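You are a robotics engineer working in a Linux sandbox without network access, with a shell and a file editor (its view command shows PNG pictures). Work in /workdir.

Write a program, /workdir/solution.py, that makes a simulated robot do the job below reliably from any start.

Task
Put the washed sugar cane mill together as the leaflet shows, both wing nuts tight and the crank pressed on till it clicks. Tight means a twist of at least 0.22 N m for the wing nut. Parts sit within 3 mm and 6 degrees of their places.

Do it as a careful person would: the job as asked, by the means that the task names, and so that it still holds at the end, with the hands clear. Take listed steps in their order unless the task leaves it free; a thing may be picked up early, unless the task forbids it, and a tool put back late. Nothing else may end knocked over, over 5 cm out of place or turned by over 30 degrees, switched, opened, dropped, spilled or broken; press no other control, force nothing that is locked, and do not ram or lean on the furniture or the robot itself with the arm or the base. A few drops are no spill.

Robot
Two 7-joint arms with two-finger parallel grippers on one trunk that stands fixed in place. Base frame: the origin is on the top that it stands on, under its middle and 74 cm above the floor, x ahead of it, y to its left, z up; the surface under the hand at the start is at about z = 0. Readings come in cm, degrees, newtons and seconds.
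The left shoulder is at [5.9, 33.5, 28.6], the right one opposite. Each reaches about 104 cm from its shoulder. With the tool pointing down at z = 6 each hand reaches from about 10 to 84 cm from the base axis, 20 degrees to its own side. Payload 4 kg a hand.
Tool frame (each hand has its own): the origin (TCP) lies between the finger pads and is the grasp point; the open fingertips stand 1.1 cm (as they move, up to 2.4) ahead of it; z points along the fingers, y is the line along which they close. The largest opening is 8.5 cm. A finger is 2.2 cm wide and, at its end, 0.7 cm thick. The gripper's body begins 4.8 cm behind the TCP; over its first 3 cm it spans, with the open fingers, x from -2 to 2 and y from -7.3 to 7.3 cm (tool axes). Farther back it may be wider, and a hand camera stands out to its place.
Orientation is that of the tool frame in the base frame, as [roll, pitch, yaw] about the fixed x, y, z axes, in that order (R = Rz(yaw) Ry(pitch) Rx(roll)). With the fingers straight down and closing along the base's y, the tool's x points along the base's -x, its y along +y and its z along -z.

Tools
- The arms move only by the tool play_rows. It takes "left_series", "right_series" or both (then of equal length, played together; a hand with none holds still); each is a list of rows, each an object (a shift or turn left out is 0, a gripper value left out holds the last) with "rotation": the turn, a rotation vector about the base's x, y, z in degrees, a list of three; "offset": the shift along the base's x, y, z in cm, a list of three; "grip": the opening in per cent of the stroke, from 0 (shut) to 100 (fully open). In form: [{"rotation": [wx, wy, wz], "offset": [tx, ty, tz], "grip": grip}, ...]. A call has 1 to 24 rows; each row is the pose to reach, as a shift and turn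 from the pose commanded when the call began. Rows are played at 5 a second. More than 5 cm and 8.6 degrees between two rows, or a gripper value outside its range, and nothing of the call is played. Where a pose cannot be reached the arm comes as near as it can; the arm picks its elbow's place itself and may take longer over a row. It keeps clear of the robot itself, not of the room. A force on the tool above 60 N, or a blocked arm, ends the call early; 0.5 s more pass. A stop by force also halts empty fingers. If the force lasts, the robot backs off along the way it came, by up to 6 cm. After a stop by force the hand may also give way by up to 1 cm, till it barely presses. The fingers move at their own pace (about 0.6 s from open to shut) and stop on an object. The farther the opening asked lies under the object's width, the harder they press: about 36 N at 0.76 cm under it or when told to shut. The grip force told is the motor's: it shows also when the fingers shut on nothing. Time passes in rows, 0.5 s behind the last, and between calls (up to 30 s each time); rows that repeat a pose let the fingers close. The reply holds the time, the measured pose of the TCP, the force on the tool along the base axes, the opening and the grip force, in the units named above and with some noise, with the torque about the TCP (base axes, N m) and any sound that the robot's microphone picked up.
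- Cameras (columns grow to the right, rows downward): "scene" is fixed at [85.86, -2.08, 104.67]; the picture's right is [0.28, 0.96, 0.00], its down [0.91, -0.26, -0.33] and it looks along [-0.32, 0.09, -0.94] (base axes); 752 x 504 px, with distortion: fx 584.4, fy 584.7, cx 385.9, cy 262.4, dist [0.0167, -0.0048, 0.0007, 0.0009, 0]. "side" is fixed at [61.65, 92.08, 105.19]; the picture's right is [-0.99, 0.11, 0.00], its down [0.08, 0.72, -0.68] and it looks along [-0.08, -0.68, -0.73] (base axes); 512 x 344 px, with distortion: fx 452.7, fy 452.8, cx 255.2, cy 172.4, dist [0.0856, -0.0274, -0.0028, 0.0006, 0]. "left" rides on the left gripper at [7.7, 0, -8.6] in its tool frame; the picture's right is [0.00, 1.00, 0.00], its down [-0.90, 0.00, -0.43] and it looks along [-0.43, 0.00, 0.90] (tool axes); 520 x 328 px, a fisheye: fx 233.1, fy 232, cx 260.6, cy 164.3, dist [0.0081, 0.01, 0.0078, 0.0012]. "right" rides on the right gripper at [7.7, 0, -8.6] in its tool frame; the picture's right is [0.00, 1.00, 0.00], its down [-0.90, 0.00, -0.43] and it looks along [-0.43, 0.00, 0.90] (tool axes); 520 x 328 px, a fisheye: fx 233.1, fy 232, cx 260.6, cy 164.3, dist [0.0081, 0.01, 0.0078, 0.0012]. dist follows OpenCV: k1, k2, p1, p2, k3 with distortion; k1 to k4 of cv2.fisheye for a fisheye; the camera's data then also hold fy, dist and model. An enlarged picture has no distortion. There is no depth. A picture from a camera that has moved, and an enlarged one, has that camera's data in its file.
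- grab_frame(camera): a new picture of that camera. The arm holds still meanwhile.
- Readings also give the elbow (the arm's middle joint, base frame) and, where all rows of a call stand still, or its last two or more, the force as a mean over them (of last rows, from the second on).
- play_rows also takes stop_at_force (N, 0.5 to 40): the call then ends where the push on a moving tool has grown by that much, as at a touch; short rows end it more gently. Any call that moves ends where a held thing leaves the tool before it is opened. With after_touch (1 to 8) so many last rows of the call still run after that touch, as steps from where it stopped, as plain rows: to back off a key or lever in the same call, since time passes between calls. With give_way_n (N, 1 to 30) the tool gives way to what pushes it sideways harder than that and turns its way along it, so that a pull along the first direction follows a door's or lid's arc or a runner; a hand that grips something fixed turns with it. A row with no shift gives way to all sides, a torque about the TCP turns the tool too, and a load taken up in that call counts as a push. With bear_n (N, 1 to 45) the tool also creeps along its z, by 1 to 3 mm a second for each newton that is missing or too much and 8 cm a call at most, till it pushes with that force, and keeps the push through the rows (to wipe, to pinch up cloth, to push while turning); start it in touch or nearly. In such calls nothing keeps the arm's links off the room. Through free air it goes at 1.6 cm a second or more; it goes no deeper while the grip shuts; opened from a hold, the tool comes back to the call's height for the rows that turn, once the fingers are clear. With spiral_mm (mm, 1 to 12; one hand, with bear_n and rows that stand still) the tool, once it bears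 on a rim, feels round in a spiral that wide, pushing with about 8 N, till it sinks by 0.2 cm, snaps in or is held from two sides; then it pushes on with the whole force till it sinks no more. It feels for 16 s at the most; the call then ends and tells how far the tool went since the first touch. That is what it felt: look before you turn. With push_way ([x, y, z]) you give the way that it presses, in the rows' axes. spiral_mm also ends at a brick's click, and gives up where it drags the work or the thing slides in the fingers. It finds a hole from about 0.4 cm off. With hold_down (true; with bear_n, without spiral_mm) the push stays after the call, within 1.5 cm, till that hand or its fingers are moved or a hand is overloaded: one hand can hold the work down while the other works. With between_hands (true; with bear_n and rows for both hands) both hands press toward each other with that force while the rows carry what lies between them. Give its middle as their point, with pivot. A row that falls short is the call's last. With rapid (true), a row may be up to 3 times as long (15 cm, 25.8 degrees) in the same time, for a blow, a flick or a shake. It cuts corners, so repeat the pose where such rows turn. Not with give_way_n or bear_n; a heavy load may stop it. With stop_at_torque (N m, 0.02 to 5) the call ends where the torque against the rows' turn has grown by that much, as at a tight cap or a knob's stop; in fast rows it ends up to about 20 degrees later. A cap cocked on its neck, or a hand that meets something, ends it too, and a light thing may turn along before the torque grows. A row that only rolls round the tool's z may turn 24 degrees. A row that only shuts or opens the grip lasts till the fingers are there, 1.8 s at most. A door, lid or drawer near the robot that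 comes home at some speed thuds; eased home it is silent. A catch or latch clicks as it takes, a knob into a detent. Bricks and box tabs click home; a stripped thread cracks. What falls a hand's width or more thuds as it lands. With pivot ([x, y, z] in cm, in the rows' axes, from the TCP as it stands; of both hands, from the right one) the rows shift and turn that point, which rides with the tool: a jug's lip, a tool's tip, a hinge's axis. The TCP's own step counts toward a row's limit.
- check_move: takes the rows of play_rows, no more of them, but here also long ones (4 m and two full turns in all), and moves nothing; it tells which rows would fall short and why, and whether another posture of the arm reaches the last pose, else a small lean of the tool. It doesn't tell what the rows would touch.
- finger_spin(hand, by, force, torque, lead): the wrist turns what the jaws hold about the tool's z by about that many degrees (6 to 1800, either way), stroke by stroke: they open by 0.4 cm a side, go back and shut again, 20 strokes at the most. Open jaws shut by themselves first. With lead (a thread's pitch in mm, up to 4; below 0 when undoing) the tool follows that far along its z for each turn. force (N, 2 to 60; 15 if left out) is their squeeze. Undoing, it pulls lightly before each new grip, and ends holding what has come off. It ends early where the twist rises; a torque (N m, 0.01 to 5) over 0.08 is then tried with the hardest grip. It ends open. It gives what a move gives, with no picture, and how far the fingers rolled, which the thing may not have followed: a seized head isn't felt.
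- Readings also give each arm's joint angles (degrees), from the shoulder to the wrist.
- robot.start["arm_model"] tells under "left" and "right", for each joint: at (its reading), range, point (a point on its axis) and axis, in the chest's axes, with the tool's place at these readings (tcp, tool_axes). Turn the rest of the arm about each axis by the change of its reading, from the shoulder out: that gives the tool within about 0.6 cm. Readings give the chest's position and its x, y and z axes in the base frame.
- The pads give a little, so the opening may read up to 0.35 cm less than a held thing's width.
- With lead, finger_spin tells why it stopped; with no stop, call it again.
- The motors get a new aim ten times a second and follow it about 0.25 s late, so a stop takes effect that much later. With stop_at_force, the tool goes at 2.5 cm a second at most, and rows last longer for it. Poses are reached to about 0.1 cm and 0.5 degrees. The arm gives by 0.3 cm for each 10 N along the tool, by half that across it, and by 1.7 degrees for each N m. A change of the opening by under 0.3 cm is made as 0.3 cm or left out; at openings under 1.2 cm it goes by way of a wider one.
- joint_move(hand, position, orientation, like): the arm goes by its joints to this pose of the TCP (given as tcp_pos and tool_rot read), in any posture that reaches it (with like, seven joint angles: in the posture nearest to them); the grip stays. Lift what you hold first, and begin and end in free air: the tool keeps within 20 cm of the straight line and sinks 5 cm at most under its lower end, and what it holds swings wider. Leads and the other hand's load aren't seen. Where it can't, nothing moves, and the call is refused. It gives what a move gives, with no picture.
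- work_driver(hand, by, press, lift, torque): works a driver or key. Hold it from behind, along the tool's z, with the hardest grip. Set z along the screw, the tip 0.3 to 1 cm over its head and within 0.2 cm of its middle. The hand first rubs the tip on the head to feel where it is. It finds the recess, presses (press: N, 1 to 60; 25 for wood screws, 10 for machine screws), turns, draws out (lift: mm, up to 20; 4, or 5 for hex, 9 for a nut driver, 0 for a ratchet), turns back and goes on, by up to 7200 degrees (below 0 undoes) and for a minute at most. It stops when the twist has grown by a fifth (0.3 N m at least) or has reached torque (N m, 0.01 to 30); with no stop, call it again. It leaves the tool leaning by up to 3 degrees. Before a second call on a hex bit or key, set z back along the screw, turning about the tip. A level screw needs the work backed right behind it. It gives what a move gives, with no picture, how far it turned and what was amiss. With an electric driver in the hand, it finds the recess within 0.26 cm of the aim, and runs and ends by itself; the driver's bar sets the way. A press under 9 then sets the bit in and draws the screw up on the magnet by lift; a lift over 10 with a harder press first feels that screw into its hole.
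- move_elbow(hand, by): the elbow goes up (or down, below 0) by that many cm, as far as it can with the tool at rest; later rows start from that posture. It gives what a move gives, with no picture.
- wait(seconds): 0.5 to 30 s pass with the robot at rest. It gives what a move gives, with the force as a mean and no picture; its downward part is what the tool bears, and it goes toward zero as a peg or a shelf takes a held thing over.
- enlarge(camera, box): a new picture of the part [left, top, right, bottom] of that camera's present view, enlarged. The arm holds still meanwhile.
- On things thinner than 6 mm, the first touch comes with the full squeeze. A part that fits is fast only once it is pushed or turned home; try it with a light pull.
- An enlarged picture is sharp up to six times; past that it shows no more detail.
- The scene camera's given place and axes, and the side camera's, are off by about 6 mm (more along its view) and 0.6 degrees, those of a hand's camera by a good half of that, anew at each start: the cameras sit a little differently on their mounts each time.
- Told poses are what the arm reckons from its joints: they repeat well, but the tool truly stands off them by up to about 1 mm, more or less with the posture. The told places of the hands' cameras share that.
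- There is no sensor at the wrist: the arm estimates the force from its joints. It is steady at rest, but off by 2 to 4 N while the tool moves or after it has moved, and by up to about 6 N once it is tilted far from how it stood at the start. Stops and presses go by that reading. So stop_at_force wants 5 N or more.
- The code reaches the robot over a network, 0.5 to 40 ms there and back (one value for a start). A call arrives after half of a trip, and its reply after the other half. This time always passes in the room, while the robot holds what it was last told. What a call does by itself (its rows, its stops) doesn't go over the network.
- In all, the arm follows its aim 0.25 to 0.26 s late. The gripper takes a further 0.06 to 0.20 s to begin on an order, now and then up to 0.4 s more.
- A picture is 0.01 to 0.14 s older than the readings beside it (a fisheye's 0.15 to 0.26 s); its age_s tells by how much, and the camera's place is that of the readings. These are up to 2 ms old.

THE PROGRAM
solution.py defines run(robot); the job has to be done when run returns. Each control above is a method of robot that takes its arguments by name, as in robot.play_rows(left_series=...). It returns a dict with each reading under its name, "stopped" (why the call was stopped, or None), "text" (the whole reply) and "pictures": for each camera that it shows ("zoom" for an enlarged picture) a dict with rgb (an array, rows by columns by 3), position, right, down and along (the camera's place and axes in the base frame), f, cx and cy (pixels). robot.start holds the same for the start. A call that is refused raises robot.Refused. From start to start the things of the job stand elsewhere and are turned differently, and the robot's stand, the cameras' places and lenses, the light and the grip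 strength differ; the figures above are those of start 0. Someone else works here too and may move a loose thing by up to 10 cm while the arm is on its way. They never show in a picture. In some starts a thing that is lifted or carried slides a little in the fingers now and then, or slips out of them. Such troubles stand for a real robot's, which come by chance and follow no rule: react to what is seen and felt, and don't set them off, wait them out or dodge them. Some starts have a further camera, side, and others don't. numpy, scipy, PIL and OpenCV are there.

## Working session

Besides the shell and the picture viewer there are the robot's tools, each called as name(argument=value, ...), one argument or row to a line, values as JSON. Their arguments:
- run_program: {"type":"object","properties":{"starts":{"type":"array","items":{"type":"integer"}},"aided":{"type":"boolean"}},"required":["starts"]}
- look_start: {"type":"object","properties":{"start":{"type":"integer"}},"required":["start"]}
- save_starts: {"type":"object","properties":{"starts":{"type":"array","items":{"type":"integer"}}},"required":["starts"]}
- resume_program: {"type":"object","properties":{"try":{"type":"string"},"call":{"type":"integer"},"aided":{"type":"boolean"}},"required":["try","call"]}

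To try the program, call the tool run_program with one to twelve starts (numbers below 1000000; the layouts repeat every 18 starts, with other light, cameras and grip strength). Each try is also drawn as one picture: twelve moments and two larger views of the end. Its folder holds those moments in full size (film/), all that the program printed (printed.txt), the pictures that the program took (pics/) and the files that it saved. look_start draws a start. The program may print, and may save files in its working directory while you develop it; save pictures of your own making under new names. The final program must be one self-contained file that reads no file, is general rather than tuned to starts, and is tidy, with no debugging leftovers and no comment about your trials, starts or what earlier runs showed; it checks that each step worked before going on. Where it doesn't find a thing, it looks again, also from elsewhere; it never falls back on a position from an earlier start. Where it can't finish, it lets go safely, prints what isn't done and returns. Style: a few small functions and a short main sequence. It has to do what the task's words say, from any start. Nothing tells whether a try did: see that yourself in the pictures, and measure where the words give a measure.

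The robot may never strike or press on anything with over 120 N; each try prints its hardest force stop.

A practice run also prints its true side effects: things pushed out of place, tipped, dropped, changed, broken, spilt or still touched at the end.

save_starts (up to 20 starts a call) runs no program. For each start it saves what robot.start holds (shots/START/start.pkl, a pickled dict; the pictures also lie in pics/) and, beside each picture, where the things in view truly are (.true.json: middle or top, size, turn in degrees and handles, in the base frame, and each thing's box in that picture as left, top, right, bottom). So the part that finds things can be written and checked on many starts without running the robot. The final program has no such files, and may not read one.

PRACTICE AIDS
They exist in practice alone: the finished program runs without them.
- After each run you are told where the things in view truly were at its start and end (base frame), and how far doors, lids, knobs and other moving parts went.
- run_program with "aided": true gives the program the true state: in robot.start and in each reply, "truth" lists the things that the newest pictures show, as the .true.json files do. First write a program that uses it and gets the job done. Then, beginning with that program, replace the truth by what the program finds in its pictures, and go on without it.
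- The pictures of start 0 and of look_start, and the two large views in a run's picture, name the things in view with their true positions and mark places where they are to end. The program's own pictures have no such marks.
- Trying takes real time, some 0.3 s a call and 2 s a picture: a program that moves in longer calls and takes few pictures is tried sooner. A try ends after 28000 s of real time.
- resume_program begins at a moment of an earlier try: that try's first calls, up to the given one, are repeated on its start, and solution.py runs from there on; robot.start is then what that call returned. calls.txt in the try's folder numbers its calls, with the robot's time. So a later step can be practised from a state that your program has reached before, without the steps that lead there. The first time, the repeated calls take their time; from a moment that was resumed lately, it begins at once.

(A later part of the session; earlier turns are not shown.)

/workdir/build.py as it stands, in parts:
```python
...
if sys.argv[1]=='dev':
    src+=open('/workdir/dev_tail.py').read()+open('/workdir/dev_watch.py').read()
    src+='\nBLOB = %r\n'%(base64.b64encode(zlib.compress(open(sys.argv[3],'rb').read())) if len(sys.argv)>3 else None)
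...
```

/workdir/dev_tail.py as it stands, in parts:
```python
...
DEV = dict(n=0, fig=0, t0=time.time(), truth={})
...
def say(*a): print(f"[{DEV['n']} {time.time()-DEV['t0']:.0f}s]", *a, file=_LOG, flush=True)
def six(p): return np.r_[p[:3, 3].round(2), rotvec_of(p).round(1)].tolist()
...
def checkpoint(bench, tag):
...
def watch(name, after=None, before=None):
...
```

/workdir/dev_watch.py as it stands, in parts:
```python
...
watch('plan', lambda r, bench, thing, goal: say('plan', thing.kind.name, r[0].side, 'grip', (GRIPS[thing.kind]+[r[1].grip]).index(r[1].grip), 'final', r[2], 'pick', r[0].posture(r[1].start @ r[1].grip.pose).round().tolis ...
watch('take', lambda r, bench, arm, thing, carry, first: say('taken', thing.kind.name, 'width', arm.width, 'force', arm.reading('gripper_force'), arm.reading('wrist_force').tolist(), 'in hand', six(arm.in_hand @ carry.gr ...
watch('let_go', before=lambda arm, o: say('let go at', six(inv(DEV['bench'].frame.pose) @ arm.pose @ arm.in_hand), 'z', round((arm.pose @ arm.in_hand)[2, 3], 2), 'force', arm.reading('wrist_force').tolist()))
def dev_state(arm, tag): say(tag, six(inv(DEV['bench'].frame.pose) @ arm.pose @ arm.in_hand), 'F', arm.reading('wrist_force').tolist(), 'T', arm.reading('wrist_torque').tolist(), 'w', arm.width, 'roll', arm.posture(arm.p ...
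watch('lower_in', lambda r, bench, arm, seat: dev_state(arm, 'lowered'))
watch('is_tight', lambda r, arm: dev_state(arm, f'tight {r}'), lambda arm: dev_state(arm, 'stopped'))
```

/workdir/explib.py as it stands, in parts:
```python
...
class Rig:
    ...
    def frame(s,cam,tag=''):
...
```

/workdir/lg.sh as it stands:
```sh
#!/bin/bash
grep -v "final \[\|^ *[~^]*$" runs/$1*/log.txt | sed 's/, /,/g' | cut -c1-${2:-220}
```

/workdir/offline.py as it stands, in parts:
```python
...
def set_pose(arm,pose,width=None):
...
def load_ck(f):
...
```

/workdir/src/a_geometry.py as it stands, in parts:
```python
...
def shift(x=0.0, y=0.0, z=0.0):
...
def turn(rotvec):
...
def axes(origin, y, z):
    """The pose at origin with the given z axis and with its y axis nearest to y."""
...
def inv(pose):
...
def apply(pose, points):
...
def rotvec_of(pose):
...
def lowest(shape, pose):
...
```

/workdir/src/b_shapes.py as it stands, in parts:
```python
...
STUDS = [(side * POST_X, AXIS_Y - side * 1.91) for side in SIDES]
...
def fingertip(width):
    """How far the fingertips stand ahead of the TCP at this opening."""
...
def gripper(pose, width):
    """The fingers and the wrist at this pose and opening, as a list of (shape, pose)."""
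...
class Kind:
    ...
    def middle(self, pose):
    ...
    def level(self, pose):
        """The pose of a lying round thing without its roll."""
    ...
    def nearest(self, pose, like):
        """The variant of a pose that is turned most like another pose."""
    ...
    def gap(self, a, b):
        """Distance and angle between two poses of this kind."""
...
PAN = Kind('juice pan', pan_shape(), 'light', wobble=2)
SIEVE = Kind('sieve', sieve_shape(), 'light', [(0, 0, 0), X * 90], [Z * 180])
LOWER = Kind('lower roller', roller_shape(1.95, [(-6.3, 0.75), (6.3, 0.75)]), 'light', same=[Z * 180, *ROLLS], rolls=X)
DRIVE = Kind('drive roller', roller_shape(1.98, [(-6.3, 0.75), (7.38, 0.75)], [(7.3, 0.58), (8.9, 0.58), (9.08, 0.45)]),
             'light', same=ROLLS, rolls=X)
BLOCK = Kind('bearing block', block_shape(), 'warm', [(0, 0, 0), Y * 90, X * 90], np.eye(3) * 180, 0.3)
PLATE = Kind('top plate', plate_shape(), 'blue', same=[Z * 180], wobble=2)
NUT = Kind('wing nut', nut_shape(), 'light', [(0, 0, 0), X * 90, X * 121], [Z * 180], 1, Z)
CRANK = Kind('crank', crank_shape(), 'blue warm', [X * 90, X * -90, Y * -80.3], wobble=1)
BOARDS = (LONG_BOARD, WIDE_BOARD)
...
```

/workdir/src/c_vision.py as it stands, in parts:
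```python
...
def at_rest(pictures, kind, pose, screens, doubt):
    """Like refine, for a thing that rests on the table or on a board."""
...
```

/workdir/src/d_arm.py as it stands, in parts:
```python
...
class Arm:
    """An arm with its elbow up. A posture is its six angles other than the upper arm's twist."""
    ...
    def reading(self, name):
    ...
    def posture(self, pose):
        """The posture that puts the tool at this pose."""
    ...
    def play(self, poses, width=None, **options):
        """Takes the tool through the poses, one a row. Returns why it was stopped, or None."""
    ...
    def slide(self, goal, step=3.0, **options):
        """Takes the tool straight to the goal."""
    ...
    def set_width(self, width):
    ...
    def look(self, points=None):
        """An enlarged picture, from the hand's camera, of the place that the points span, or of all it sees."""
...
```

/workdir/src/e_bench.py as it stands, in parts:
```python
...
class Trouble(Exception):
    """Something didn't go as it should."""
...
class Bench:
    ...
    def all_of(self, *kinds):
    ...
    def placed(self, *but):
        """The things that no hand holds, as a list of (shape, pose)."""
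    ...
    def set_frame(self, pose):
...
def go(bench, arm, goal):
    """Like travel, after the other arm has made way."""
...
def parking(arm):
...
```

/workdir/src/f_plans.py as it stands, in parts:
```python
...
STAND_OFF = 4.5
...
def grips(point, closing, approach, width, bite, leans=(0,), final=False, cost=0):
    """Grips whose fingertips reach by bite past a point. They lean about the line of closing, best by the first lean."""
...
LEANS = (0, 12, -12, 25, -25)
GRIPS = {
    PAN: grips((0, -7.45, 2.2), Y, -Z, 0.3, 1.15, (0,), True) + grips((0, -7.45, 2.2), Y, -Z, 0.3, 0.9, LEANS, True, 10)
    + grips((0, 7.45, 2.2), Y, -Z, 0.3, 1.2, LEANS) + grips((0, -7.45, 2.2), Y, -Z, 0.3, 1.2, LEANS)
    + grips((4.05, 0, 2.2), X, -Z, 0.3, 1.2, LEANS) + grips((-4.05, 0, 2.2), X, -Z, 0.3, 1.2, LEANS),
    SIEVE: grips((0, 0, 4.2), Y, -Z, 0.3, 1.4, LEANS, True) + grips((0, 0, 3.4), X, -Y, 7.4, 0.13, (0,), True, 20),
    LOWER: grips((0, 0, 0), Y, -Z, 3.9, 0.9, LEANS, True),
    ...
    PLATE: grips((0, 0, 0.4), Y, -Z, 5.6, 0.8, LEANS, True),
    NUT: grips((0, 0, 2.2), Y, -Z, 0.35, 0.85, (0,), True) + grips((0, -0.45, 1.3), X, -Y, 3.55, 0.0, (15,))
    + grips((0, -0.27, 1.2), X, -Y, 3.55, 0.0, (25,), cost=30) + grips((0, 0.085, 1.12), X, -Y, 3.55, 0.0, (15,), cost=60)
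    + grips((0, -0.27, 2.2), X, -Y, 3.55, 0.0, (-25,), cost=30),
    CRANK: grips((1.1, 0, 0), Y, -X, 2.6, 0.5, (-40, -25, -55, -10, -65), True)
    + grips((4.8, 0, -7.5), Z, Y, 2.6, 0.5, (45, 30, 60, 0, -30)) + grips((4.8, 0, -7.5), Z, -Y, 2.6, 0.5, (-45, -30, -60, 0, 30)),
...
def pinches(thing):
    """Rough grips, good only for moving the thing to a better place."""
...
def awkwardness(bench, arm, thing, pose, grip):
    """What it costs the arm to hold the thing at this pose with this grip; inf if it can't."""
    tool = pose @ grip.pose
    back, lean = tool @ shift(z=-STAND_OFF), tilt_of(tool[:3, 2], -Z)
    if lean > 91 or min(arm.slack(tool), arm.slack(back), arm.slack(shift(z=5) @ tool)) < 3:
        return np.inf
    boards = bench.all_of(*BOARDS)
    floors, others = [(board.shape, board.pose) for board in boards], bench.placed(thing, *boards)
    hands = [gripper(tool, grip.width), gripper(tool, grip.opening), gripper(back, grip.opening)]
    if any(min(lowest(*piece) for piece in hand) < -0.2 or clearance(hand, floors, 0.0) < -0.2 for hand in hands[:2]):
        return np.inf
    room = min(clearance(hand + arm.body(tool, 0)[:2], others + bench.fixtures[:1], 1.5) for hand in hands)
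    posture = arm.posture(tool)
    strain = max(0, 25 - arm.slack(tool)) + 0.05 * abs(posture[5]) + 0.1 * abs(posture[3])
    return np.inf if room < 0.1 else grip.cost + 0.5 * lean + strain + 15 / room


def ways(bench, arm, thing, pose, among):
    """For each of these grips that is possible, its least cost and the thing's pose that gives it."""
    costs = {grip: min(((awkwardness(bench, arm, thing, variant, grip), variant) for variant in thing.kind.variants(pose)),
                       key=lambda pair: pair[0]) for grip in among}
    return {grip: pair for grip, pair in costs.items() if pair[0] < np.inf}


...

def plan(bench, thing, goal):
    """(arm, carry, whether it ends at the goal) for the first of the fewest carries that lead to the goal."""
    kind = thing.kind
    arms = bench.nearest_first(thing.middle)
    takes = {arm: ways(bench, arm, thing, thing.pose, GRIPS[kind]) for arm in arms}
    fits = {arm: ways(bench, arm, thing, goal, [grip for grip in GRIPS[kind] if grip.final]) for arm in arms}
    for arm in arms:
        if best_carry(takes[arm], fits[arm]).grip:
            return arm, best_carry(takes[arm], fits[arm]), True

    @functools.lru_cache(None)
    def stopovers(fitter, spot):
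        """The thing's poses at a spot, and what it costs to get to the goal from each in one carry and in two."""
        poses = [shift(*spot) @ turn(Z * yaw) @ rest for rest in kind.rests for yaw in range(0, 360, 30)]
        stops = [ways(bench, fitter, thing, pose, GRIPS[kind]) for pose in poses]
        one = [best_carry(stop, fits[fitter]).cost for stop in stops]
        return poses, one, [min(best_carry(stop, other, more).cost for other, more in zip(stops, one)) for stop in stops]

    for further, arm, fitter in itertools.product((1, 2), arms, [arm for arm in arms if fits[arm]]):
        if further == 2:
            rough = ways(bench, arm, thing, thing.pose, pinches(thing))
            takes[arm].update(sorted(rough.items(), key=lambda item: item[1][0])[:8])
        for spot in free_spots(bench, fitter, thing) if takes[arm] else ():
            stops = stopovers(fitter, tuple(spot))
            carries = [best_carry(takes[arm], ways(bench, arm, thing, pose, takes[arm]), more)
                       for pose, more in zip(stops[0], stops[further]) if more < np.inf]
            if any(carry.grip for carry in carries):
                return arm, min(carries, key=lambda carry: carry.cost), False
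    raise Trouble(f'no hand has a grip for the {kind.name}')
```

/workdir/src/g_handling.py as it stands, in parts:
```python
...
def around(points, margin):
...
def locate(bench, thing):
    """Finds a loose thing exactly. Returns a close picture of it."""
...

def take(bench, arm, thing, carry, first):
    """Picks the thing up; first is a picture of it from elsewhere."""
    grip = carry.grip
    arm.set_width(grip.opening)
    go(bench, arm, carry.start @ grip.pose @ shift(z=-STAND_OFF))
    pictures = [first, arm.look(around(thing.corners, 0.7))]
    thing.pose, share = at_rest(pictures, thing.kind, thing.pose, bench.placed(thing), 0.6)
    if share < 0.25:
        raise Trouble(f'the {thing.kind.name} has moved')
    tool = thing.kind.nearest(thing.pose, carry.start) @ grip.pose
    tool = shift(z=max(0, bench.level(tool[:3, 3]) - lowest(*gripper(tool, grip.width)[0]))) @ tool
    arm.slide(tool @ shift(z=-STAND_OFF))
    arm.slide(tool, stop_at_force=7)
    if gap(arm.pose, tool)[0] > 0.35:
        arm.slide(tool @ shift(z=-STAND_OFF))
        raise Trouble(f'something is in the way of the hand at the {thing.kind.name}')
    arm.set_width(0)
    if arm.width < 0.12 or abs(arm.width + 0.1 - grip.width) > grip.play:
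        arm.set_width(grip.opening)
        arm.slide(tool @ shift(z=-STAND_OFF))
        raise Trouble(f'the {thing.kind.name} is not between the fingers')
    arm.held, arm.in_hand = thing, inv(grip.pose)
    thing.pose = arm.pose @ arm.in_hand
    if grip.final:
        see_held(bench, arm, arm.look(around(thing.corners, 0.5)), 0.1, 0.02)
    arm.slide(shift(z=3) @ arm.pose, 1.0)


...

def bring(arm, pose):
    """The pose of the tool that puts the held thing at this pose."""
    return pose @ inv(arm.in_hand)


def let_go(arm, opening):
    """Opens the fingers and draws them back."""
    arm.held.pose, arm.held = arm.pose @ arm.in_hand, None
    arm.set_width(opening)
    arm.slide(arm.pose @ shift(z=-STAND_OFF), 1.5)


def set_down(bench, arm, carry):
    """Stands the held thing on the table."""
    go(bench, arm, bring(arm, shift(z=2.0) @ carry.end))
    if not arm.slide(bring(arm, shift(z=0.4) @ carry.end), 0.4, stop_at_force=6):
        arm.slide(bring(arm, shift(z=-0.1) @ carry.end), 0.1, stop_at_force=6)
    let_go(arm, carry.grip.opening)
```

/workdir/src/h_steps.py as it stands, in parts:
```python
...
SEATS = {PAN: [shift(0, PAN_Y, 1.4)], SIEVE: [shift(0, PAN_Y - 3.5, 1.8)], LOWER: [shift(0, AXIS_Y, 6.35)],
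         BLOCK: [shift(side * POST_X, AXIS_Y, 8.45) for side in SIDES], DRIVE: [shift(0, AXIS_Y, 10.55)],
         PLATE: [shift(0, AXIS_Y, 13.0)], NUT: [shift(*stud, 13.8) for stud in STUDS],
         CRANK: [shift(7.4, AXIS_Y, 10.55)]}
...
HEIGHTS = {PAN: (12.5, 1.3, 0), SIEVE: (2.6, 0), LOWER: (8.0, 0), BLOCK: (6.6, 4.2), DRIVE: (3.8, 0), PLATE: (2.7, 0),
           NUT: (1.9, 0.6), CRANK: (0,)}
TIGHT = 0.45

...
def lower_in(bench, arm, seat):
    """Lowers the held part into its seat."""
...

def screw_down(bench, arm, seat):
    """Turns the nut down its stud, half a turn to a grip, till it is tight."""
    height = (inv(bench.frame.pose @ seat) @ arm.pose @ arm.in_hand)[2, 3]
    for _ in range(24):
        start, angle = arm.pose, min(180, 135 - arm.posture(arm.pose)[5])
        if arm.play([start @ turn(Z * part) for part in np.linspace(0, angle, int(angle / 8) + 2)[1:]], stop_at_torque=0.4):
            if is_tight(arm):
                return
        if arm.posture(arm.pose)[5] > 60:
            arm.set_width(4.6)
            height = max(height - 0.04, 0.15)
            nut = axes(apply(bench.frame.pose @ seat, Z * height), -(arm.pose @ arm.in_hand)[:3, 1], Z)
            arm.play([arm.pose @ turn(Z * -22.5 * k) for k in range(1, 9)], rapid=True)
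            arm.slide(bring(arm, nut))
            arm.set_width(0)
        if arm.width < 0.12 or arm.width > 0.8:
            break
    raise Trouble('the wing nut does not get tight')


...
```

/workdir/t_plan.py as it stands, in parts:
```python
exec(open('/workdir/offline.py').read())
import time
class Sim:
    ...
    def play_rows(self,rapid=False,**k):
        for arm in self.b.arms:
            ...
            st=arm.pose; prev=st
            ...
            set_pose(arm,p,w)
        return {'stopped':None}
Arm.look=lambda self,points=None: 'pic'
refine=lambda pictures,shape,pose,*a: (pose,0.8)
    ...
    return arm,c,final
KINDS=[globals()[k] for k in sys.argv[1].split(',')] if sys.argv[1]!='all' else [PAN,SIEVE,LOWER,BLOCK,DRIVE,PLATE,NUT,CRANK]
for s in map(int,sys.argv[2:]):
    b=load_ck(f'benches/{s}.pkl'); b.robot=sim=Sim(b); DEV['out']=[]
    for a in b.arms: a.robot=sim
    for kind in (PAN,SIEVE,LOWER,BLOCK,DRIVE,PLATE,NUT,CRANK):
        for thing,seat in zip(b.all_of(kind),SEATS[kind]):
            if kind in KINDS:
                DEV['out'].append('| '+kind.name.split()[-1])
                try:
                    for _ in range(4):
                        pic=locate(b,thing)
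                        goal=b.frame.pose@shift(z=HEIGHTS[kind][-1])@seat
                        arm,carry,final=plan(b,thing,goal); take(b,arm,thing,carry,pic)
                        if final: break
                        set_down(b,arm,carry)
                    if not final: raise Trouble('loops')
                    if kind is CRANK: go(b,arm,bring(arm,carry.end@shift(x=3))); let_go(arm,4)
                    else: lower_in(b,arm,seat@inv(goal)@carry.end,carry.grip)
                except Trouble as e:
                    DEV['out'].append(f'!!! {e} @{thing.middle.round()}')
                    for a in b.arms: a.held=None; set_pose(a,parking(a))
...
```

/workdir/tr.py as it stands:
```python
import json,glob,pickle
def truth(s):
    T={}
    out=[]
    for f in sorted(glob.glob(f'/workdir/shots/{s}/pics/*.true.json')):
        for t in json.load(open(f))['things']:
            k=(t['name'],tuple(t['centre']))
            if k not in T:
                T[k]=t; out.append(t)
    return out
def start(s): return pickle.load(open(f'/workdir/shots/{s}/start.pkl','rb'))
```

View /tmp/a.png

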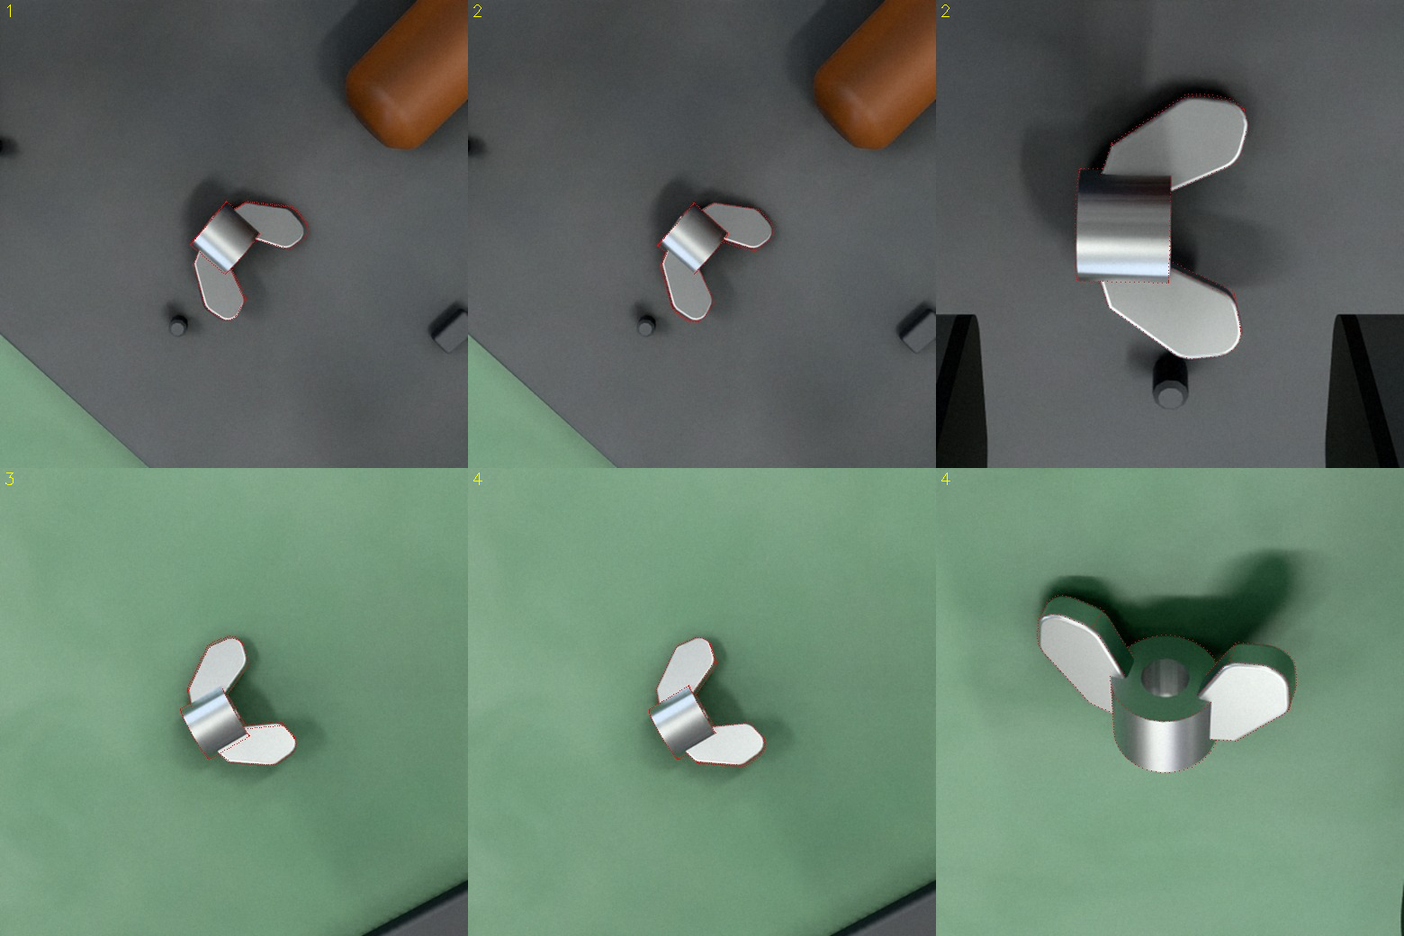

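```bash
cd /workdir && python3 - <<'E'
def sub(f,a,b):
    s=open(f).read(); assert s.count(a)==1,(f,a,s.count(a)); open(f,'w').write(s.replace(a,b))
F='src/f_plans.py'
s=open(F).read()
a=s.index("    NUT: grips("); b=s.index("    CRANK: grips(")
s=s[:a]+'''    NUT: grips((0, 0, 2.2), Y, -Z, 0.35, 0.8, (0,), True) + grips((0, -0.76, 1.5), X, -Y, 3.55, 0, (0,), True)
    + grips((0, -0.48, 0.95), X, -Y, 3.55, 0, (15,), True, 15) + grips((0, -0.3, 1.0), X, -Y, 3.55, 0, (25,), True, 70)
    + grips((0, -0.29, 0.9), X, -Y, 3.55, 0, (0,), True, 100) + grips((0, 0.085, 1.12), X, -Y, 3.55, 0, (15,), True, 150),
'''+s[b:]
open(F,'w').write(s)
sub(F,'''def ways(bench, arm, thing, pose, among):
    """For each of these grips that is possible, its least cost and the thing's pose that gives it."""
    costs = {grip: min(((awkwardness(bench, arm, thing, variant, grip), variant) for variant in thing.kind.variants(pose)),
                       key=lambda pair: pair[0]) for grip in among}''','''def ways(bench, arm, thing, among, *poses):
    """For each of these grips that is possible at one of the poses, its least cost and the pose that gives it."""
    variants = [variant for pose in poses for variant in thing.kind.variants(pose)]
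    costs = {grip: min(((awkwardness(bench, arm, thing, variant, grip), variant) for variant in variants),
                       key=lambda pair: pair[0]) for grip in among}''')
sub(F,'''def plan(bench, thing, goal):
    """(arm, carry, whether it ends at the goal) for the first of the fewest carries that lead to the goal."""''','''def plan(bench, thing, goals):
    """(arm, carry, whether it ends at a goal) for the first of the fewest carries that lead to a goal."""''')
sub(F,"ways(bench, arm, thing, thing.pose, GRIPS[kind])","ways(bench, arm, thing, GRIPS[kind], thing.pose)")
sub(F,"ways(bench, arm, thing, goal, [grip for grip in GRIPS[kind] if grip.final])","ways(bench, arm, thing, [grip for grip in GRIPS[kind] if grip.final], *goals)")
sub(F,"ways(bench, fitter, thing, pose, GRIPS[kind])","ways(bench, fitter, thing, GRIPS[kind], pose)")
sub(F,"ways(bench, arm, thing, thing.pose, pinches(thing))","ways(bench, arm, thing, pinches(thing), thing.pose)")
sub(F,"ways(bench, arm, thing, pose, takes[arm])","ways(bench, arm, thing, takes[arm], pose)")
E
cat > /tmp/edit.py <<'E'
def sub(f,a,b):
    s=open(f).read(); assert s.count(a)==1,(f,a,s.count(a)); open(f,'w').write(s.replace(a,b))
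def between_(f,a,b,new):
    s=open(f).read(); i=s.index(a); j=s.index(b,i) if b else len(s); open(f,'w').write(s[:i]+new+s[j:])
E
python3 - <<'E'
exec(open('/tmp/edit.py').read())
import os; os.chdir('/workdir')
between_('src/g_handling.py','def take(','def bring(','''def grasp(bench, arm, thing, pose, grip, *pictures):
    """Shuts the fingers on the thing, which has about this pose; the pictures show it from elsewhere.

    Returns by how much the thing is rolled from the pose that the grip is made for.
    """
    arm.set_width(grip.opening)
    go(bench, arm, pose @ grip.pose @ shift(z=-STAND_OFF))
    pictures = [*pictures, arm.look(around(thing.corners, 0.7))]
    thing.pose, share = at_rest(pictures, thing.kind, thing.pose, bench.placed(thing), 0.6)
    if share < 0.25:
        raise Trouble(f'the {thing.kind.name} has moved')
    tool = thing.kind.nearest(thing.pose, pose) @ grip.pose
    tool = shift(z=max(0, bench.level(tool[:3, 3]) - 0.05 - lowest(*gripper(tool, grip.width)[0]))) @ tool
    arm.slide(tool @ shift(z=-STAND_OFF))
    arm.slide(tool, stop_at_force=7)
    if gap(arm.pose, tool)[0] > 0.35:
        arm.slide(tool @ shift(z=-STAND_OFF))
        raise Trouble(f'something is in the way of the hand at the {thing.kind.name}')
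    arm.set_width(0)
    if arm.width < 0.12 or abs(arm.width + 0.1 - grip.width) > grip.play:
        arm.set_width(grip.opening)
        arm.slide(tool @ shift(z=-STAND_OFF))
        raise Trouble(f'the {thing.kind.name} is not between the fingers')
    rolled = inv(thing.kind.level(thing.pose)) @ thing.pose
    arm.held, arm.in_hand = thing, inv(grip.pose) @ rolled
    thing.pose = arm.pose @ arm.in_hand
    return rolled


def take(bench, arm, thing, carry, picture):
    """Picks the thing up. Returns the pose that it will have at the end of the carry."""
    rolled = grasp(bench, arm, thing, carry.start, carry.grip, picture)
    if carry.grip.final:
        see_held(bench, arm, arm.look(around(thing.corners, 0.5)), 0.1, 0.02)
    arm.slide(shift(z=3) @ arm.pose, 1.0)
    return carry.end @ rolled


def see_held(bench, arm, picture, across=0.02, down=0.2):
    """Corrects where the held thing sits between the pads. It is expected to have slid by so many cm across and down,
    and by much more only if the picture leaves no doubt."""
    thing, tool = arm.held, arm.pose
    pads = axes(apply(tool, (0, 0, fingertip(arm.width) - 0.7)), tool[:3, 1], Z - tool[:3, 1] * tool[2, 1])
    loose = np.r_[0, 0, 0, 6 * np.abs((inv(pads) @ thing.pose)[:3, 2])] * (thing.kind is NUT and arm.width > 1)
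    near, far = (refine([picture], thing.shape, tool @ arm.in_hand, loose + spread, bench.placed(), doubt, pads)
                 for spread, doubt in (([across, 0.03, down, 0.2, 0.2, 0.2], 0.6), ([0.05, 0.03, 0.6, 0.2, 8, 0.2], 1.2)))
    thing.pose, share = far if far[1] > near[1] + 0.12 else near
    arm.in_hand = inv(tool) @ thing.pose
    return share


''')
between_('src/g_handling.py','def set_down(',None,'''def set_down(bench, arm, pose):
    """Stands the held thing on the table."""
    go(bench, arm, bring(arm, shift(z=2.0) @ pose))
    if not arm.slide(bring(arm, shift(z=0.4) @ pose), 0.4, stop_at_force=6):
        arm.slide(bring(arm, shift(z=-0.1) @ pose), 0.1, stop_at_force=6)
    let_go(arm)
''')
between_('src/g_handling.py','def let_go(','def set_down(','''def let_go(arm):
    """Opens the fingers and draws them back."""
    arm.held.pose, arm.held = arm.pose @ arm.in_hand, None
    arm.set_width(arm.width + 1.5)
    arm.slide(arm.pose @ shift(z=-STAND_OFF), 1.5)


''')
between_('src/h_steps.py','def screw_down(',None,'''def tighten(bench, nut):
    """Turns a nut down its stud, half a turn to a grip, till it is tight."""
    options = [(cost, arm, pose, grip) for arm in bench.arms
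               for grip, (cost, pose) in ways(bench, arm, nut, GRIPS[NUT][:1], nut.pose).items()]
    _, arm, pose, grip = min(options, key=lambda option: option[0])
    grasp(bench, arm, nut, pose, grip)
    stud, height = nut.seat[:2, 3], (inv(bench.frame.pose) @ nut.pose)[2, 3]
    for _ in range(24):
        angles = np.linspace(0, min(180, 135 - arm.posture(arm.pose)[5]), 24)[1:]
        if arm.play([arm.pose @ turn(Z * angle) for angle in angles], stop_at_torque=0.4) and is_tight(arm):
            nut.seat = axes((*stud, NUT_HOME), (inv(bench.frame.pose) @ arm.pose @ arm.in_hand)[:3, 1], Z)
            return let_go(arm)
        if arm.posture(arm.pose)[5] > 60:
            arm.set_width(4.6)
            arm.play([arm.pose @ turn(Z * -22.5 * k) for k in range(1, 9)], rapid=True)
            height = max(height - 0.04, NUT_HOME + 0.1)
            arm.slide(bring(arm, axes(apply(bench.frame.pose, (*stud, height)), (arm.pose @ arm.in_hand)[:3, 1], Z)))
            arm.set_width(0)
        if not 0.12 < arm.width < 0.8:
            break
    raise Trouble('the wing nut does not get tight')


def fit_part(bench, thing, seat):
    for _ in range(4):
        picture = locate(bench, thing)
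        above = shift(z=HEIGHTS[thing.kind][-1])
        yaws = range(0, 180, 15) if thing.kind is NUT else [0]
        arm, carry, final = plan(bench, thing, [bench.frame.pose @ above @ seat @ turn(Z * yaw) for yaw in yaws])
        end = take(bench, arm, thing, carry, picture)
        if final:
            seat = inv(bench.frame.pose @ above) @ end
            if thing.kind is CRANK:
                return
            lower_in(bench, arm, seat)
            let_go(arm)
            thing.seat = seat
            bench.set_frame(bench.frame.pose)
            return
        set_down(bench, arm, end)
''')
sub('src/h_steps.py',"NUT: [shift(*stud, 13.8) for stud in STUDS]","NUT: [shift(*stud, 14.4) for stud in STUDS]")
sub('src/h_steps.py',"NUT: (1.9, 0.6)","NUT: (1.3, 0)")
sub('src/h_steps.py',"TIGHT = 0.45","NUT_HOME = 13.8\nTIGHT = 0.45")
sub('dev_watch.py',"watch('let_go', before=lambda arm, o:","watch('let_go', before=lambda arm:")
sub('dev_watch.py',"watch('take', lambda r, bench, arm, thing, carry, first: say('taken', thing.kind.name, 'width', arm.width, 'force', arm.reading('gripper_force'), arm.reading('wrist_force').tolist(), 'in hand', six(arm.in_hand @ carry.grip.pose)))",
"watch('take', lambda r, bench, arm, thing, carry, first: say('taken', thing.kind.name, 'width', arm.width, 'force', arm.reading('gripper_force'), arm.reading('wrist_force').tolist(), 'in hand', six(arm.in_hand @ carry.grip.pose)))\n_sw = Arm.set_width\ndef _set_width(self, w):\n    _sw(self, w)\n    if w == 0 and sys._getframe(1).f_code.co_name != 'tighten': say('   shut to', self.width, self.reading('wrist_force').tolist())\nArm.set_width = _set_width")
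between_('t_plan.py','KINDS=',None,'''KINDS=[globals()[k] for k in sys.argv[1].split(',')] if sys.argv[1]!='all' else [PAN,SIEVE,LOWER,BLOCK,DRIVE,PLATE,NUT,CRANK]
is_tight=lambda arm: True
for s in map(int,sys.argv[2:]):
    b=load_ck(f'benches/{s}.pkl'); b.robot=sim=Sim(b); DEV['out']=[]
    for a in b.arms: a.robot=sim
    for board in b.all_of(*BOARDS): board.pose = board.kind.nearest(board.pose, b.frame.pose)
    for kind in (PAN,SIEVE,LOWER,BLOCK,DRIVE,PLATE,NUT,CRANK):
        for thing,seat in zip(b.all_of(kind),SEATS[kind]):
            if kind in KINDS:
                DEV['out'].append('| '+kind.name.split()[-1])
                try:
                    fit_part(b,thing,seat)
                    if kind is NUT and thing.seat is not None: DEV['w']=0.35; DEV['stop']=3; tighten(b,thing)
                    if thing.seat is None and not any(a.held for a in b.arms): raise Trouble('loops')
                except Trouble as e:
                    DEV['out'].append(f'!!! {e} @{thing.middle.round()}')
                    for a in b.arms: a.held=None; set_pose(a,parking(a))
            thing.seat=seat if thing.seat is None else thing.seat; b.set_frame(b.frame.pose)
    print(s,f'yaw {rotvec_of(b.frame.pose)[2]:.0f}',' '.join(DEV['out']),'rows',sim.rows,'slack',sim.worst,flush=True)
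''')
sub('t_plan.py',"        return {'stopped':None}","        DEV['stop']=DEV.get('stop',0)-('stop_at_torque' in k)\n        return {'stopped':'torque' if 'stop_at_torque' in k and DEV['stop']<=0 else None}")
E
cd /workdir; (timeout 550 python3 t_plan.py NUT 0 1 2 3 4 5 6 7 8 > /tmp/p1.txt 2>&1 &  timeout 550 python3 t_plan.py NUT 9 10 11 12 13 14 15 16 17 > /tmp/p2.txt 2>&1; wait); cat /tmp/p1.txt /tmp/p2.txt
```

```text
0 yaw 117 | nut l4(188) | nut r11(396) rows 336 slack (6, 'left', [0.0, 14.0, 134.0, -7.0, 41.0, 156.0])
1 yaw 69 | nut lP@51,46(440) l4(144) | nut l0(39) rows 360 slack (9, 'left', [17.0, 27.0, 120.0, -51.0, 23.0, 93.0])
<string>:728: UserWarning: Gimbal lock detected. Setting third angle to zero since it is not possible to uniquely determine all angles.
2 yaw 128 | nut r3(87) | nut lP@47,15(394 4s) l3(93) rows 414 slack (3, 'left', [-18.0, 40.0, 137.0, 32.0, 33.0, 4.0])
3 yaw 164 | nut r3(144) | nut r0(39 4s) rows 373 slack (1, 'right', [-15.0, 50.0, 84.0, 69.0, 111.0, 42.0])
4 yaw 102 | nut l9@49,49(374) l5(139) | nut l3(89) rows 360 slack (16, 'left', [-14.0, 54.0, 62.0, -67.0, 96.0, -51.0])
5 yaw 99 | nut lP@47,56(336) l4(140) | nut l3(82) rows 362 slack (9, 'left', [-3.0, 49.0, 72.0, -56.0, 103.0, 140.0])
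6 yaw 127 | nut r5(125) | nut r0(38) rows 352 slack (9, 'left', [14.0, 19.0, 131.0, -0.0, 50.0, -0.0])
7 yaw 73 | nut l8@52,46(360) l5(135) | nut l3(89) rows 390 slack (19, 'left', [6.0, 60.0, 101.0, -82.0, 93.0, -19.0])
8 yaw 97 | nut l5(154) | nut l3(85) rows 286 slack (9, 'left', [-1.0, 48.0, 77.0, -52.0, 103.0, -36.0])
<string>:728: UserWarning: Gimbal lock detected. Setting third angle to zero since it is not possible to uniquely determine all angles.
9 yaw 140 | nut r3(92) | nut l4(167) rows 382 slack (1, 'left', [-8.0, 48.0, 77.0, -56.0, 111.0, 142.0])
10 yaw 126 | nut r2(105) | nut r3(110) rows 391 slack (5, 'right', [-10.0, 68.0, 86.0, 62.0, 103.0, -158.0])
11 yaw 125 | nut l6(255) | nut lP@51,16(650 5s) l9(331) rows 364 slack (3, 'left', [-13.0, 40.0, 137.0, 29.0, 33.0, 3.0])
12 yaw 153 | nut l4(156) | nut r3(88) rows 345 slack (8, 'left', [-20.0, 17.0, 132.0, 11.0, 50.0, 16.0])
13 yaw 110 | nut r3(95) | nut l6(266) rows 363 slack (4, 'left', [20.0, 38.0, 136.0, -7.0, 32.0, -2.0])
14 yaw 112 | nut lP@51,52(480 5s) l5(154 4s) | nut l0(41) rows 325 slack (5, 'left', [15.0, 41.0, 112.0, 34.0, 19.0, -77.0])
15 yaw 152 | nut r7(252) | nut l6(260) rows 348 slack (6, 'left', [-10.0, 52.0, 62.0, -52.0, 106.0, 128.0])
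16 yaw 109 | nut l5(136) | nut lP@47,58(423) l3(89) rows 367 slack (9, 'left', [35.0, 29.0, 121.0, -55.0, 23.0, 101.0])
17 yaw 126 | nut l6(264) | nut l6(257) rows 307 slack (5, 'left', [-70.0, 41.0, 76.0, 51.0, 107.0, -137.0])
```

```bash
cd /workdir && python3 - <<'E'
import tr
for s in range(18):
    print(s,[(t['centre'],t['yaw'],t['tilt'],t['foot_top_z']) for t in tr.truth(s) if t['name']=='wing nut'])
E
```

```text
0 [([25.3, 28.7, 1.6], 44.0, 90, [0.8, 2.4]), ([30.7, 30.6, 1.6], 38.0, 90, [0.8, 2.4])]
1 [([57.4, 34.2, 1.9], 85.0, 0, [0.8, 3.0]), ([63.8, 38.9, 0.7], -145.0, 120, [-0.5, 2.0])]
2 [([25.7, 29.9, 1.6], -60.0, 90, [0.8, 2.4]), ([23.7, 37.7, 0.8], 111.0, 90, [0.0, 1.6])]
3 [([23.4, 27.1, 1.6], -125.0, 90, [0.8, 2.4]), ([23.3, 32.2, 1.9], 149.0, 0, [0.8, 3.0])]
4 [([55.3, 31.5, 1.6], -87.0, 90, [0.8, 2.4]), ([56.9, 41.3, 0.8], 154.0, 90, [0.0, 1.6])]
5 [([58.5, 38.0, 1.6], -99.0, 90, [0.8, 2.4]), ([55.2, 50.2, 0.8], -94.0, 90, [0.0, 1.6])]
6 [([23.3, 24.8, 1.9], 131.0, 0, [0.8, 3.0]), ([22.1, 37.0, 0.8], -22.0, 90, [0.0, 1.6])]
7 [([61.0, 30.4, 1.6], 84.0, 90, [0.8, 2.4]), ([59.5, 41.0, 0.8], -49.0, 90, [0.0, 1.6])]
8 [([48.5, 49.3, 1.5], -55.0, 90, [0.3, 2.8]), ([55.5, 53.9, 1.5], -34.0, 90, [0.3, 2.8])]
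9 [([24.2, 26.9, 1.6], -99.0, 90, [0.8, 2.4]), ([28.1, 30.9, 1.6], 122.0, 90, [0.8, 2.4])]
10 [([29.0, 24.5, 1.6], 179.0, 90, [0.8, 2.4]), ([21.3, 35.8, 0.8], -38.0, 90, [0.0, 1.6])]
11 [([25.2, 27.6, 1.6], 106.0, 90, [0.8, 2.4]), ([22.3, 38.2, 0.8], -24.0, 90, [0.0, 1.6])]
12 [([28.7, 28.3, 1.6], 76.0, 90, [0.8, 2.4]), ([23.8, 32.2, 1.6], -52.0, 90, [0.8, 2.4])]
13 [([23.9, 27.4, 1.6], -138.0, 90, [0.8, 2.4]), ([21.3, 36.2, 0.8], 116.0, 90, [0.0, 1.6])]
14 [([52.2, 38.8, 1.9], 93.0, 0, [0.8, 3.0]), ([53.8, 43.5, 0.8], 27.0, 89, [-0.6, 2.1])]
15 [([27.0, 30.8, 1.6], 46.0, 90, [0.8, 2.4]), ([20.1, 39.8, 0.8], 58.0, 90, [0.0, 1.6])]
16 [([54.3, 44.2, 1.5], -157.0, 90, [0.3, 2.8]), ([54.2, 49.0, 1.6], 125.0, 90, [0.8, 2.4])]
17 [([24.9, 25.4, 1.6], 86.0, 90, [0.8, 2.4]), ([30.5, 31.5, 1.6], 7.0, 90, [0.8, 2.4])]
```

```bash
cd /workdir && python3 - <<'E'
exec(open('/tmp/edit.py').read())
sub('src/f_plans.py','''    boards = bench.all_of(*BOARDS)
''','''    if thing.kind is NUT and abs(pose[2, 2]) < 0.2 and grip in HIGH_TIPS:
        return np.inf
    boards = bench.all_of(*BOARDS)
''')
sub('src/f_plans.py','''GRIPS = {''','''# These grips are for a nut that stands on its wings; they would miss the low wing of one that lies on its side.
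HIGH_TIPS = grips((0, -0.29, 0.9), X, -Y, 3.55, 0, (0,), True) + grips((0, 0.085, 1.12), X, -Y, 3.55, 0, (15,), True, 60)
GRIPS = {''')
sub('src/f_plans.py','''    + grips((0, -0.29, 0.9), X, -Y, 3.55, 0, (0,), True, 100) + grips((0, 0.085, 1.12), X, -Y, 3.55, 0, (15,), True, 150),
''','''    + HIGH_TIPS,
''')
E
cat > /tmp/m.py <<'E'
def dev_main(bench):
    arm=bench.left; thing=arm.held
    for board in bench.all_of(*BOARDS): board.pose = board.kind.nearest(board.pose, bench.frame.pose)
    let_go(arm); thing.seat=axes((*STUDS[0],13.8),(inv(bench.frame.pose)@thing.pose)[:3,1],Z); bench.set_frame(bench.frame.pose)
    nut=[t for t in bench.all_of(NUT) if t.seat is None][0]
    fit_part(bench,nut,SEATS[NUT][1]); checkpoint(bench,'on')
    tighten(bench,nut); checkpoint(bench,'nuts')
    fit_part(bench,bench.all_of(CRANK)[0],SEATS[CRANK][0]); checkpoint(bench,'crank')
E
python3 build.py dev /tmp/m.py runs/022_start4/ck_0501_end.pkl
```

```text
1542 lines
```

resume_program(
  try="022_start4",
  call=501,
  aided=true,
)

```text
start 4: the program ran to its end; ended at 984 s after 178 calls; force stops 0; side effects: none; picture: runs/024_start4/film.png
truly, at the start (base frame, cm): blue mill frame middle [52.2, -6.7, 7.6], turned 102.0 degrees; juice pan middle [50.5, -40.3, 1.9], turned 90.0 degrees; sieve plate middle [58.0, -27.0, 2.9], turned 90.0 degrees; grooved lower roller middle [47.5, 25.5, 2.8], turned 179.0 degrees; fluted drive roller middle [40.0, 26.9, 2.8], turned -180.0 degrees; brass bearing block middle [54.3, -46.8, 1.6], turned 79.0 degrees; brass bearing block middle [52.3, -24.7, 2.4], turned 112.0 degrees; blue top plate middle [38.8, -28.2, 1.6], turned 137.0 degrees; wing nut middle [55.3, 31.5, 1.6], turned -87.0 degrees;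 wing nut middle [56.9, 41.3, 0.8], turned 154.0 degrees; mill crank middle [59.1, 22.3, 2.1], turned 180.0 degrees; long dark parts board middle [51.0, 26.5, 0.8], turned 90.0 degrees; wide dark parts board middle [50.5, -32.5, 0.9], turned 90.0 degrees; cane mill leaflet middle [19.2, -6.0, 13.3], turned 91.0 degrees
truly, at the end (base frame, cm): blue mill frame middle [52.2, -6.7, 7.6], turned 102.0 degrees; juice pan middle [52.5, -6.5, 2.5], turned 102.0 degrees; sieve plate middle [55.9, -5.7, 3.9], turned 102.0 degrees; grooved lower roller middle [48.6, -7.6, 6.4], turned 13.0 degrees; fluted drive roller middle [48.2, -6.0, 10.6], turned 12.0 degrees; brass bearing block middle [49.7, -12.6, 8.5], turned 102.0 degrees; blue top plate middle [48.6, -7.4, 12.6], turned -77.0 degrees; wing nut middle [49.3, -2.0, 14.9], turned -53.0 degrees; wing nut middle [47.8, -13.0, 14.9], turned -138.0 degrees; mill crank middle [58.5, 23.6, 4.6], turned 29.0 degrees; long dark parts board middle [51.0, 26.5, 0.8], turned 90.0 degrees; cane mill leaflet middle [18.5, -6.2, 13.3], turned 91.0 degrees
Trouble('something is in the way of the hand at the crank')
```

```bash
cd /workdir && ./lg.sh 024 200
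```

```text
[501 0s] let go at [-5.25,5.72,13.7,0.1,-0.2,101.3] z 13.71 force [1.3,-1.3,-0.1]
[508 7s] sightings wing nut [(2.38,0.75),(2.3,0.71),(1.6,0.4),(1.42,0.35),(1.33,0.36),(0.74,0.16)] err [-0.04,-0.03,0.03] yaw -85.2/-87.0 tilt 89.3/90 (call 508)
[508 12s] plan wing nut left grip 12 final False pick [-2.0,45.0,96.0,0.0,39.0,83.0] put [15.0,44.0,99.0,1.0,36.0,14.0] [52.5,46.62,0.76]
[513 18s]    grasp ['wing nut'] moved [0.02,-0.04,0.05,-13.3,0.5,-1.5] share 0.56 fig 2 err [-0.06,0.01,0.08] yaw -86.7/-87.0 tilt 89.7/90 (call 513)
[516 19s]    shut to 2.13 [-1.1,-0.6,-1.0]
[517 20s] taken wing nut width 2.13 force 35.8 [-0.9,-1.0,-1.2] in hand [0.45,0.0,0.06,0.0,-15.3,0.2]
[521 29s] let go at [52.0,-11.92,0.69,75.3,-71.8,-89.4] z 0.71 force [-1.6,-1.1,0.5]
[528 35s] sightings wing nut [(2.35,0.6),(2.28,0.57),(2.04,0.46),(1.74,0.32),(1.72,0.32),(0.84,0.18)] err [0.09,-0.01,0.06] yaw -1.7/0.0 tilt 89.5/90 (call 528)
[528 37s] plan wing nut left grip 3 final True pick [15.0,45.0,99.0,-1.0,37.0,-73.0] put [-3.0,65.0,103.0,-91.0,90.0,-12.0] [49.26,-2.04,14.41]
[533 42s]    grasp ['wing nut'] moved [-0.02,-0.1,-0.11,-18.9,0.8,1.7] share 0.65 fig 4 err [-0.01,0.01,-0.05] yaw 0.2/0.0 tilt 90.5/90 (call 533)
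[536 45s]    shut to 3.53 [-0.2,-0.3,2.0]
[538 47s]    held ['wing nut'] moved [-0.05,-0.01,-0.01,0.6,-0.0,0.2] share 0.73 fig 5 err [0.03,0.06,-0.03] yaw 0.4/0.0 tilt 90.9/90 (call 538)
[538 47s]    held ['wing nut'] moved [0.02,-0.02,-0.08,0.8,-0.9,0.0] share 0.82 fig 6 err [0.02,-0.01,-0.01] yaw -0.1/0.0 tilt 90.0/90 (call 535)
[539 48s] taken wing nut width 3.53 force 36.0 [-0.3,-1.4,-1.2] in hand [0.05,0.46,0.08,17.6,-0.1,-0.2]
[544 55s]    see_frame ['frame'] moved [0.02,0.06,0.0,-0.0,-0.0,-0.1] share 0.64 fig 7 
[544 55s]    held ['wing nut'] moved [0.01,-0.01,0.01,0.0,-0.0,-1.1] share 0.85 fig 8 err [-0.0,0.04,-0.04] yaw -21.8/-20.0 tilt 0.1/1 (call 542)
[544 55s]    held ['wing nut'] moved [0.06,-0.01,0.04,0.0,-0.3,-1.1] share 0.86 fig 9 err [-0.01,-0.0,-0.01] yaw -21.8/-20.0 tilt 0.3/1 (call 542)
[547 58s]    see_frame ['frame'] moved [-0.02,-0.01,-0.01,-0.0,-0.0,-0.1] share 0.73 fig 10 
[547 59s]    held ['wing nut'] moved [0.01,-0.0,0.0,0.0,-0.0,-0.0] share 0.86 fig 11 err [-0.07,-0.03,0.04] yaw -20.7/-19.0 tilt 0.1/1 (call 545)
[547 59s]    held ['wing nut'] moved [0.05,-0.0,0.03,0.0,-0.3,-0.2] share 0.87 fig 12 err [-0.08,-0.07,-0.03] yaw -20.9/-19.0 tilt 0.4/1 (call 547)
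[549 60s] lowered [5.14,1.88,14.38,-0.1,0.1,-123.2] F [0.7,-5.0,3.5] T [0.16,-0.05,0.19] w 3.53 roll -12.0 751.0
[549 60s] let go at [5.14,1.88,14.38,-0.1,0.1,-123.2] z 14.37 force [0.7,-5.0,3.5]
[551 61s] CHECKPOINT on
[556 66s]    grasp ['wing nut'] moved [0.02,-0.06,-0.07,-0.1,0.7,0.8] share 0.76 fig 13 err [-0.0,-0.03,-0.07] yaw -20.0/-20.0 tilt 0.7/0 (call 556)
[559 69s]    shut to 0.38 [-0.1,-1.0,-0.1]
[643 215s]     play_rows stopped in row 8 (left hand): the torque grew by the amount asked; the commanded pose is now the measured one
[643 215s] stopped [5.18,1.87,13.94,0.0,-0.1,-154.6] F [-0.8,0.2,-1.0] T [0.02,-0.08,-0.21] w 0.38 roll 13.0 932.4
[644 216s] tight True [5.18,1.87,13.94,0.0,-0.1,-156.5] F [-2.4,-0.5,0.7] T [-0.12,-0.47,0.38] w 0.45 roll 15.0 933.6
[644 216s] let go at [5.18,1.87,13.94,0.0,-0.1,-156.5] z 13.93 force [-2.4,-0.5,0.7]
[646 218s] CHECKPOINT nuts
[651 223s] sightings crank [(3.29,0.96),(3.29,0.96),(3.28,0.96),(1.13,0.28),(1.11,0.28),(0.99,0.25)] err [-0.01,-0.02,0.01] yaw 90.3/180.0 tilt 89.6/90 (call 651)
[651 224s] plan crank left grip 21 final False pick [15.0,55.0,94.0,-53.0,58.0,-35.0] put [17.0,52.0,96.0,-66.0,52.0,125.0] [54.67,21.29,1.0]
[656 229s]    grasp ['crank'] moved [-0.02,-0.01,-0.03,-0.2,0.4,-0.2] share 0.91 fig 15 err [-0.03,-0.02,-0.02] yaw 90.1/180.0 tilt 90.0/90 (call 656)
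[659 231s]    shut to 2.59 [-1.1,-2.2,2.8]
[660 232s] taken crank width 2.59 force 36.1 [-1.3,-1.9,-0.4] in hand [0.0,-0.0,-0.0,0.0,0.0,0.0]
[664 238s]     play_rows stopped in row 6 (left hand): FORCE
[664 238s] let go at [26.76,-8.47,1.03,-50.6,-68.2,-59.8] z 1.02 force [1.2,-2.4,2.7]
[671 242s] sightings crank [(3.13,0.88),(1.85,0.51),(1.45,0.3),(0.95,0.2),(0.85,0.19),(0.8,0.21)] err [0.01,-0.05,0.04] yaw 33.8/29.0 tilt 80.4/10 (call 671)
[671 242s] plan crank left grip 0 final True pick [-30.0,42.0,117.0,83.0,26.0,-138.0] put [-12.0,38.0,123.0,-98.0,45.0,-24.0] [46.93,-0.25,10.54]
[676 247s]    grasp ['crank'] moved [0.01,0.01,-0.04,-0.2,0.4,-0.0] share 0.77 fig 17 err [0.03,-0.04,0.0] yaw 33.2/29.0 tilt 80.0/10 (call 676)
[678 249s]     play_rows the left upper arm leant on something,up to 42 N hardest press of base,trunk or arm so far: 46 N
[679 250s]     play_rows the left upper arm leant on something,up to 42 N hardest press of base,trunk or arm so far: 46 N
Traceback (most recent call last):
  File "solution.py",line 1539,in run
    try: dev_main(bench)
  File "solution.py",line 1533,in dev_main
    fit_part(bench,bench.all_of(CRANK)[0],SEATS[CRANK][0]); checkpoint(bench,'crank')
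  File "solution.py",line 1377,in fit_part
    end = take(bench,arm,thing,carry,picture)
  File "solution.py",line 1470,in g
    r = f(*a,**k)
  File "solution.py",line 1241,in take
    rolled = grasp(bench,arm,thing,carry.start,carry.grip,picture)
  File "solution.py",line 1227,in grasp
    raise Trouble(f'something is in the way of the hand at the {thing.kind.name}')
<run_path>.Trouble: something is in the way of the hand at the crank
[679 250s] [0.89,0.77]
[679 250s] CHECKPOINT end
[679 250s] cpu 22.192422377
```

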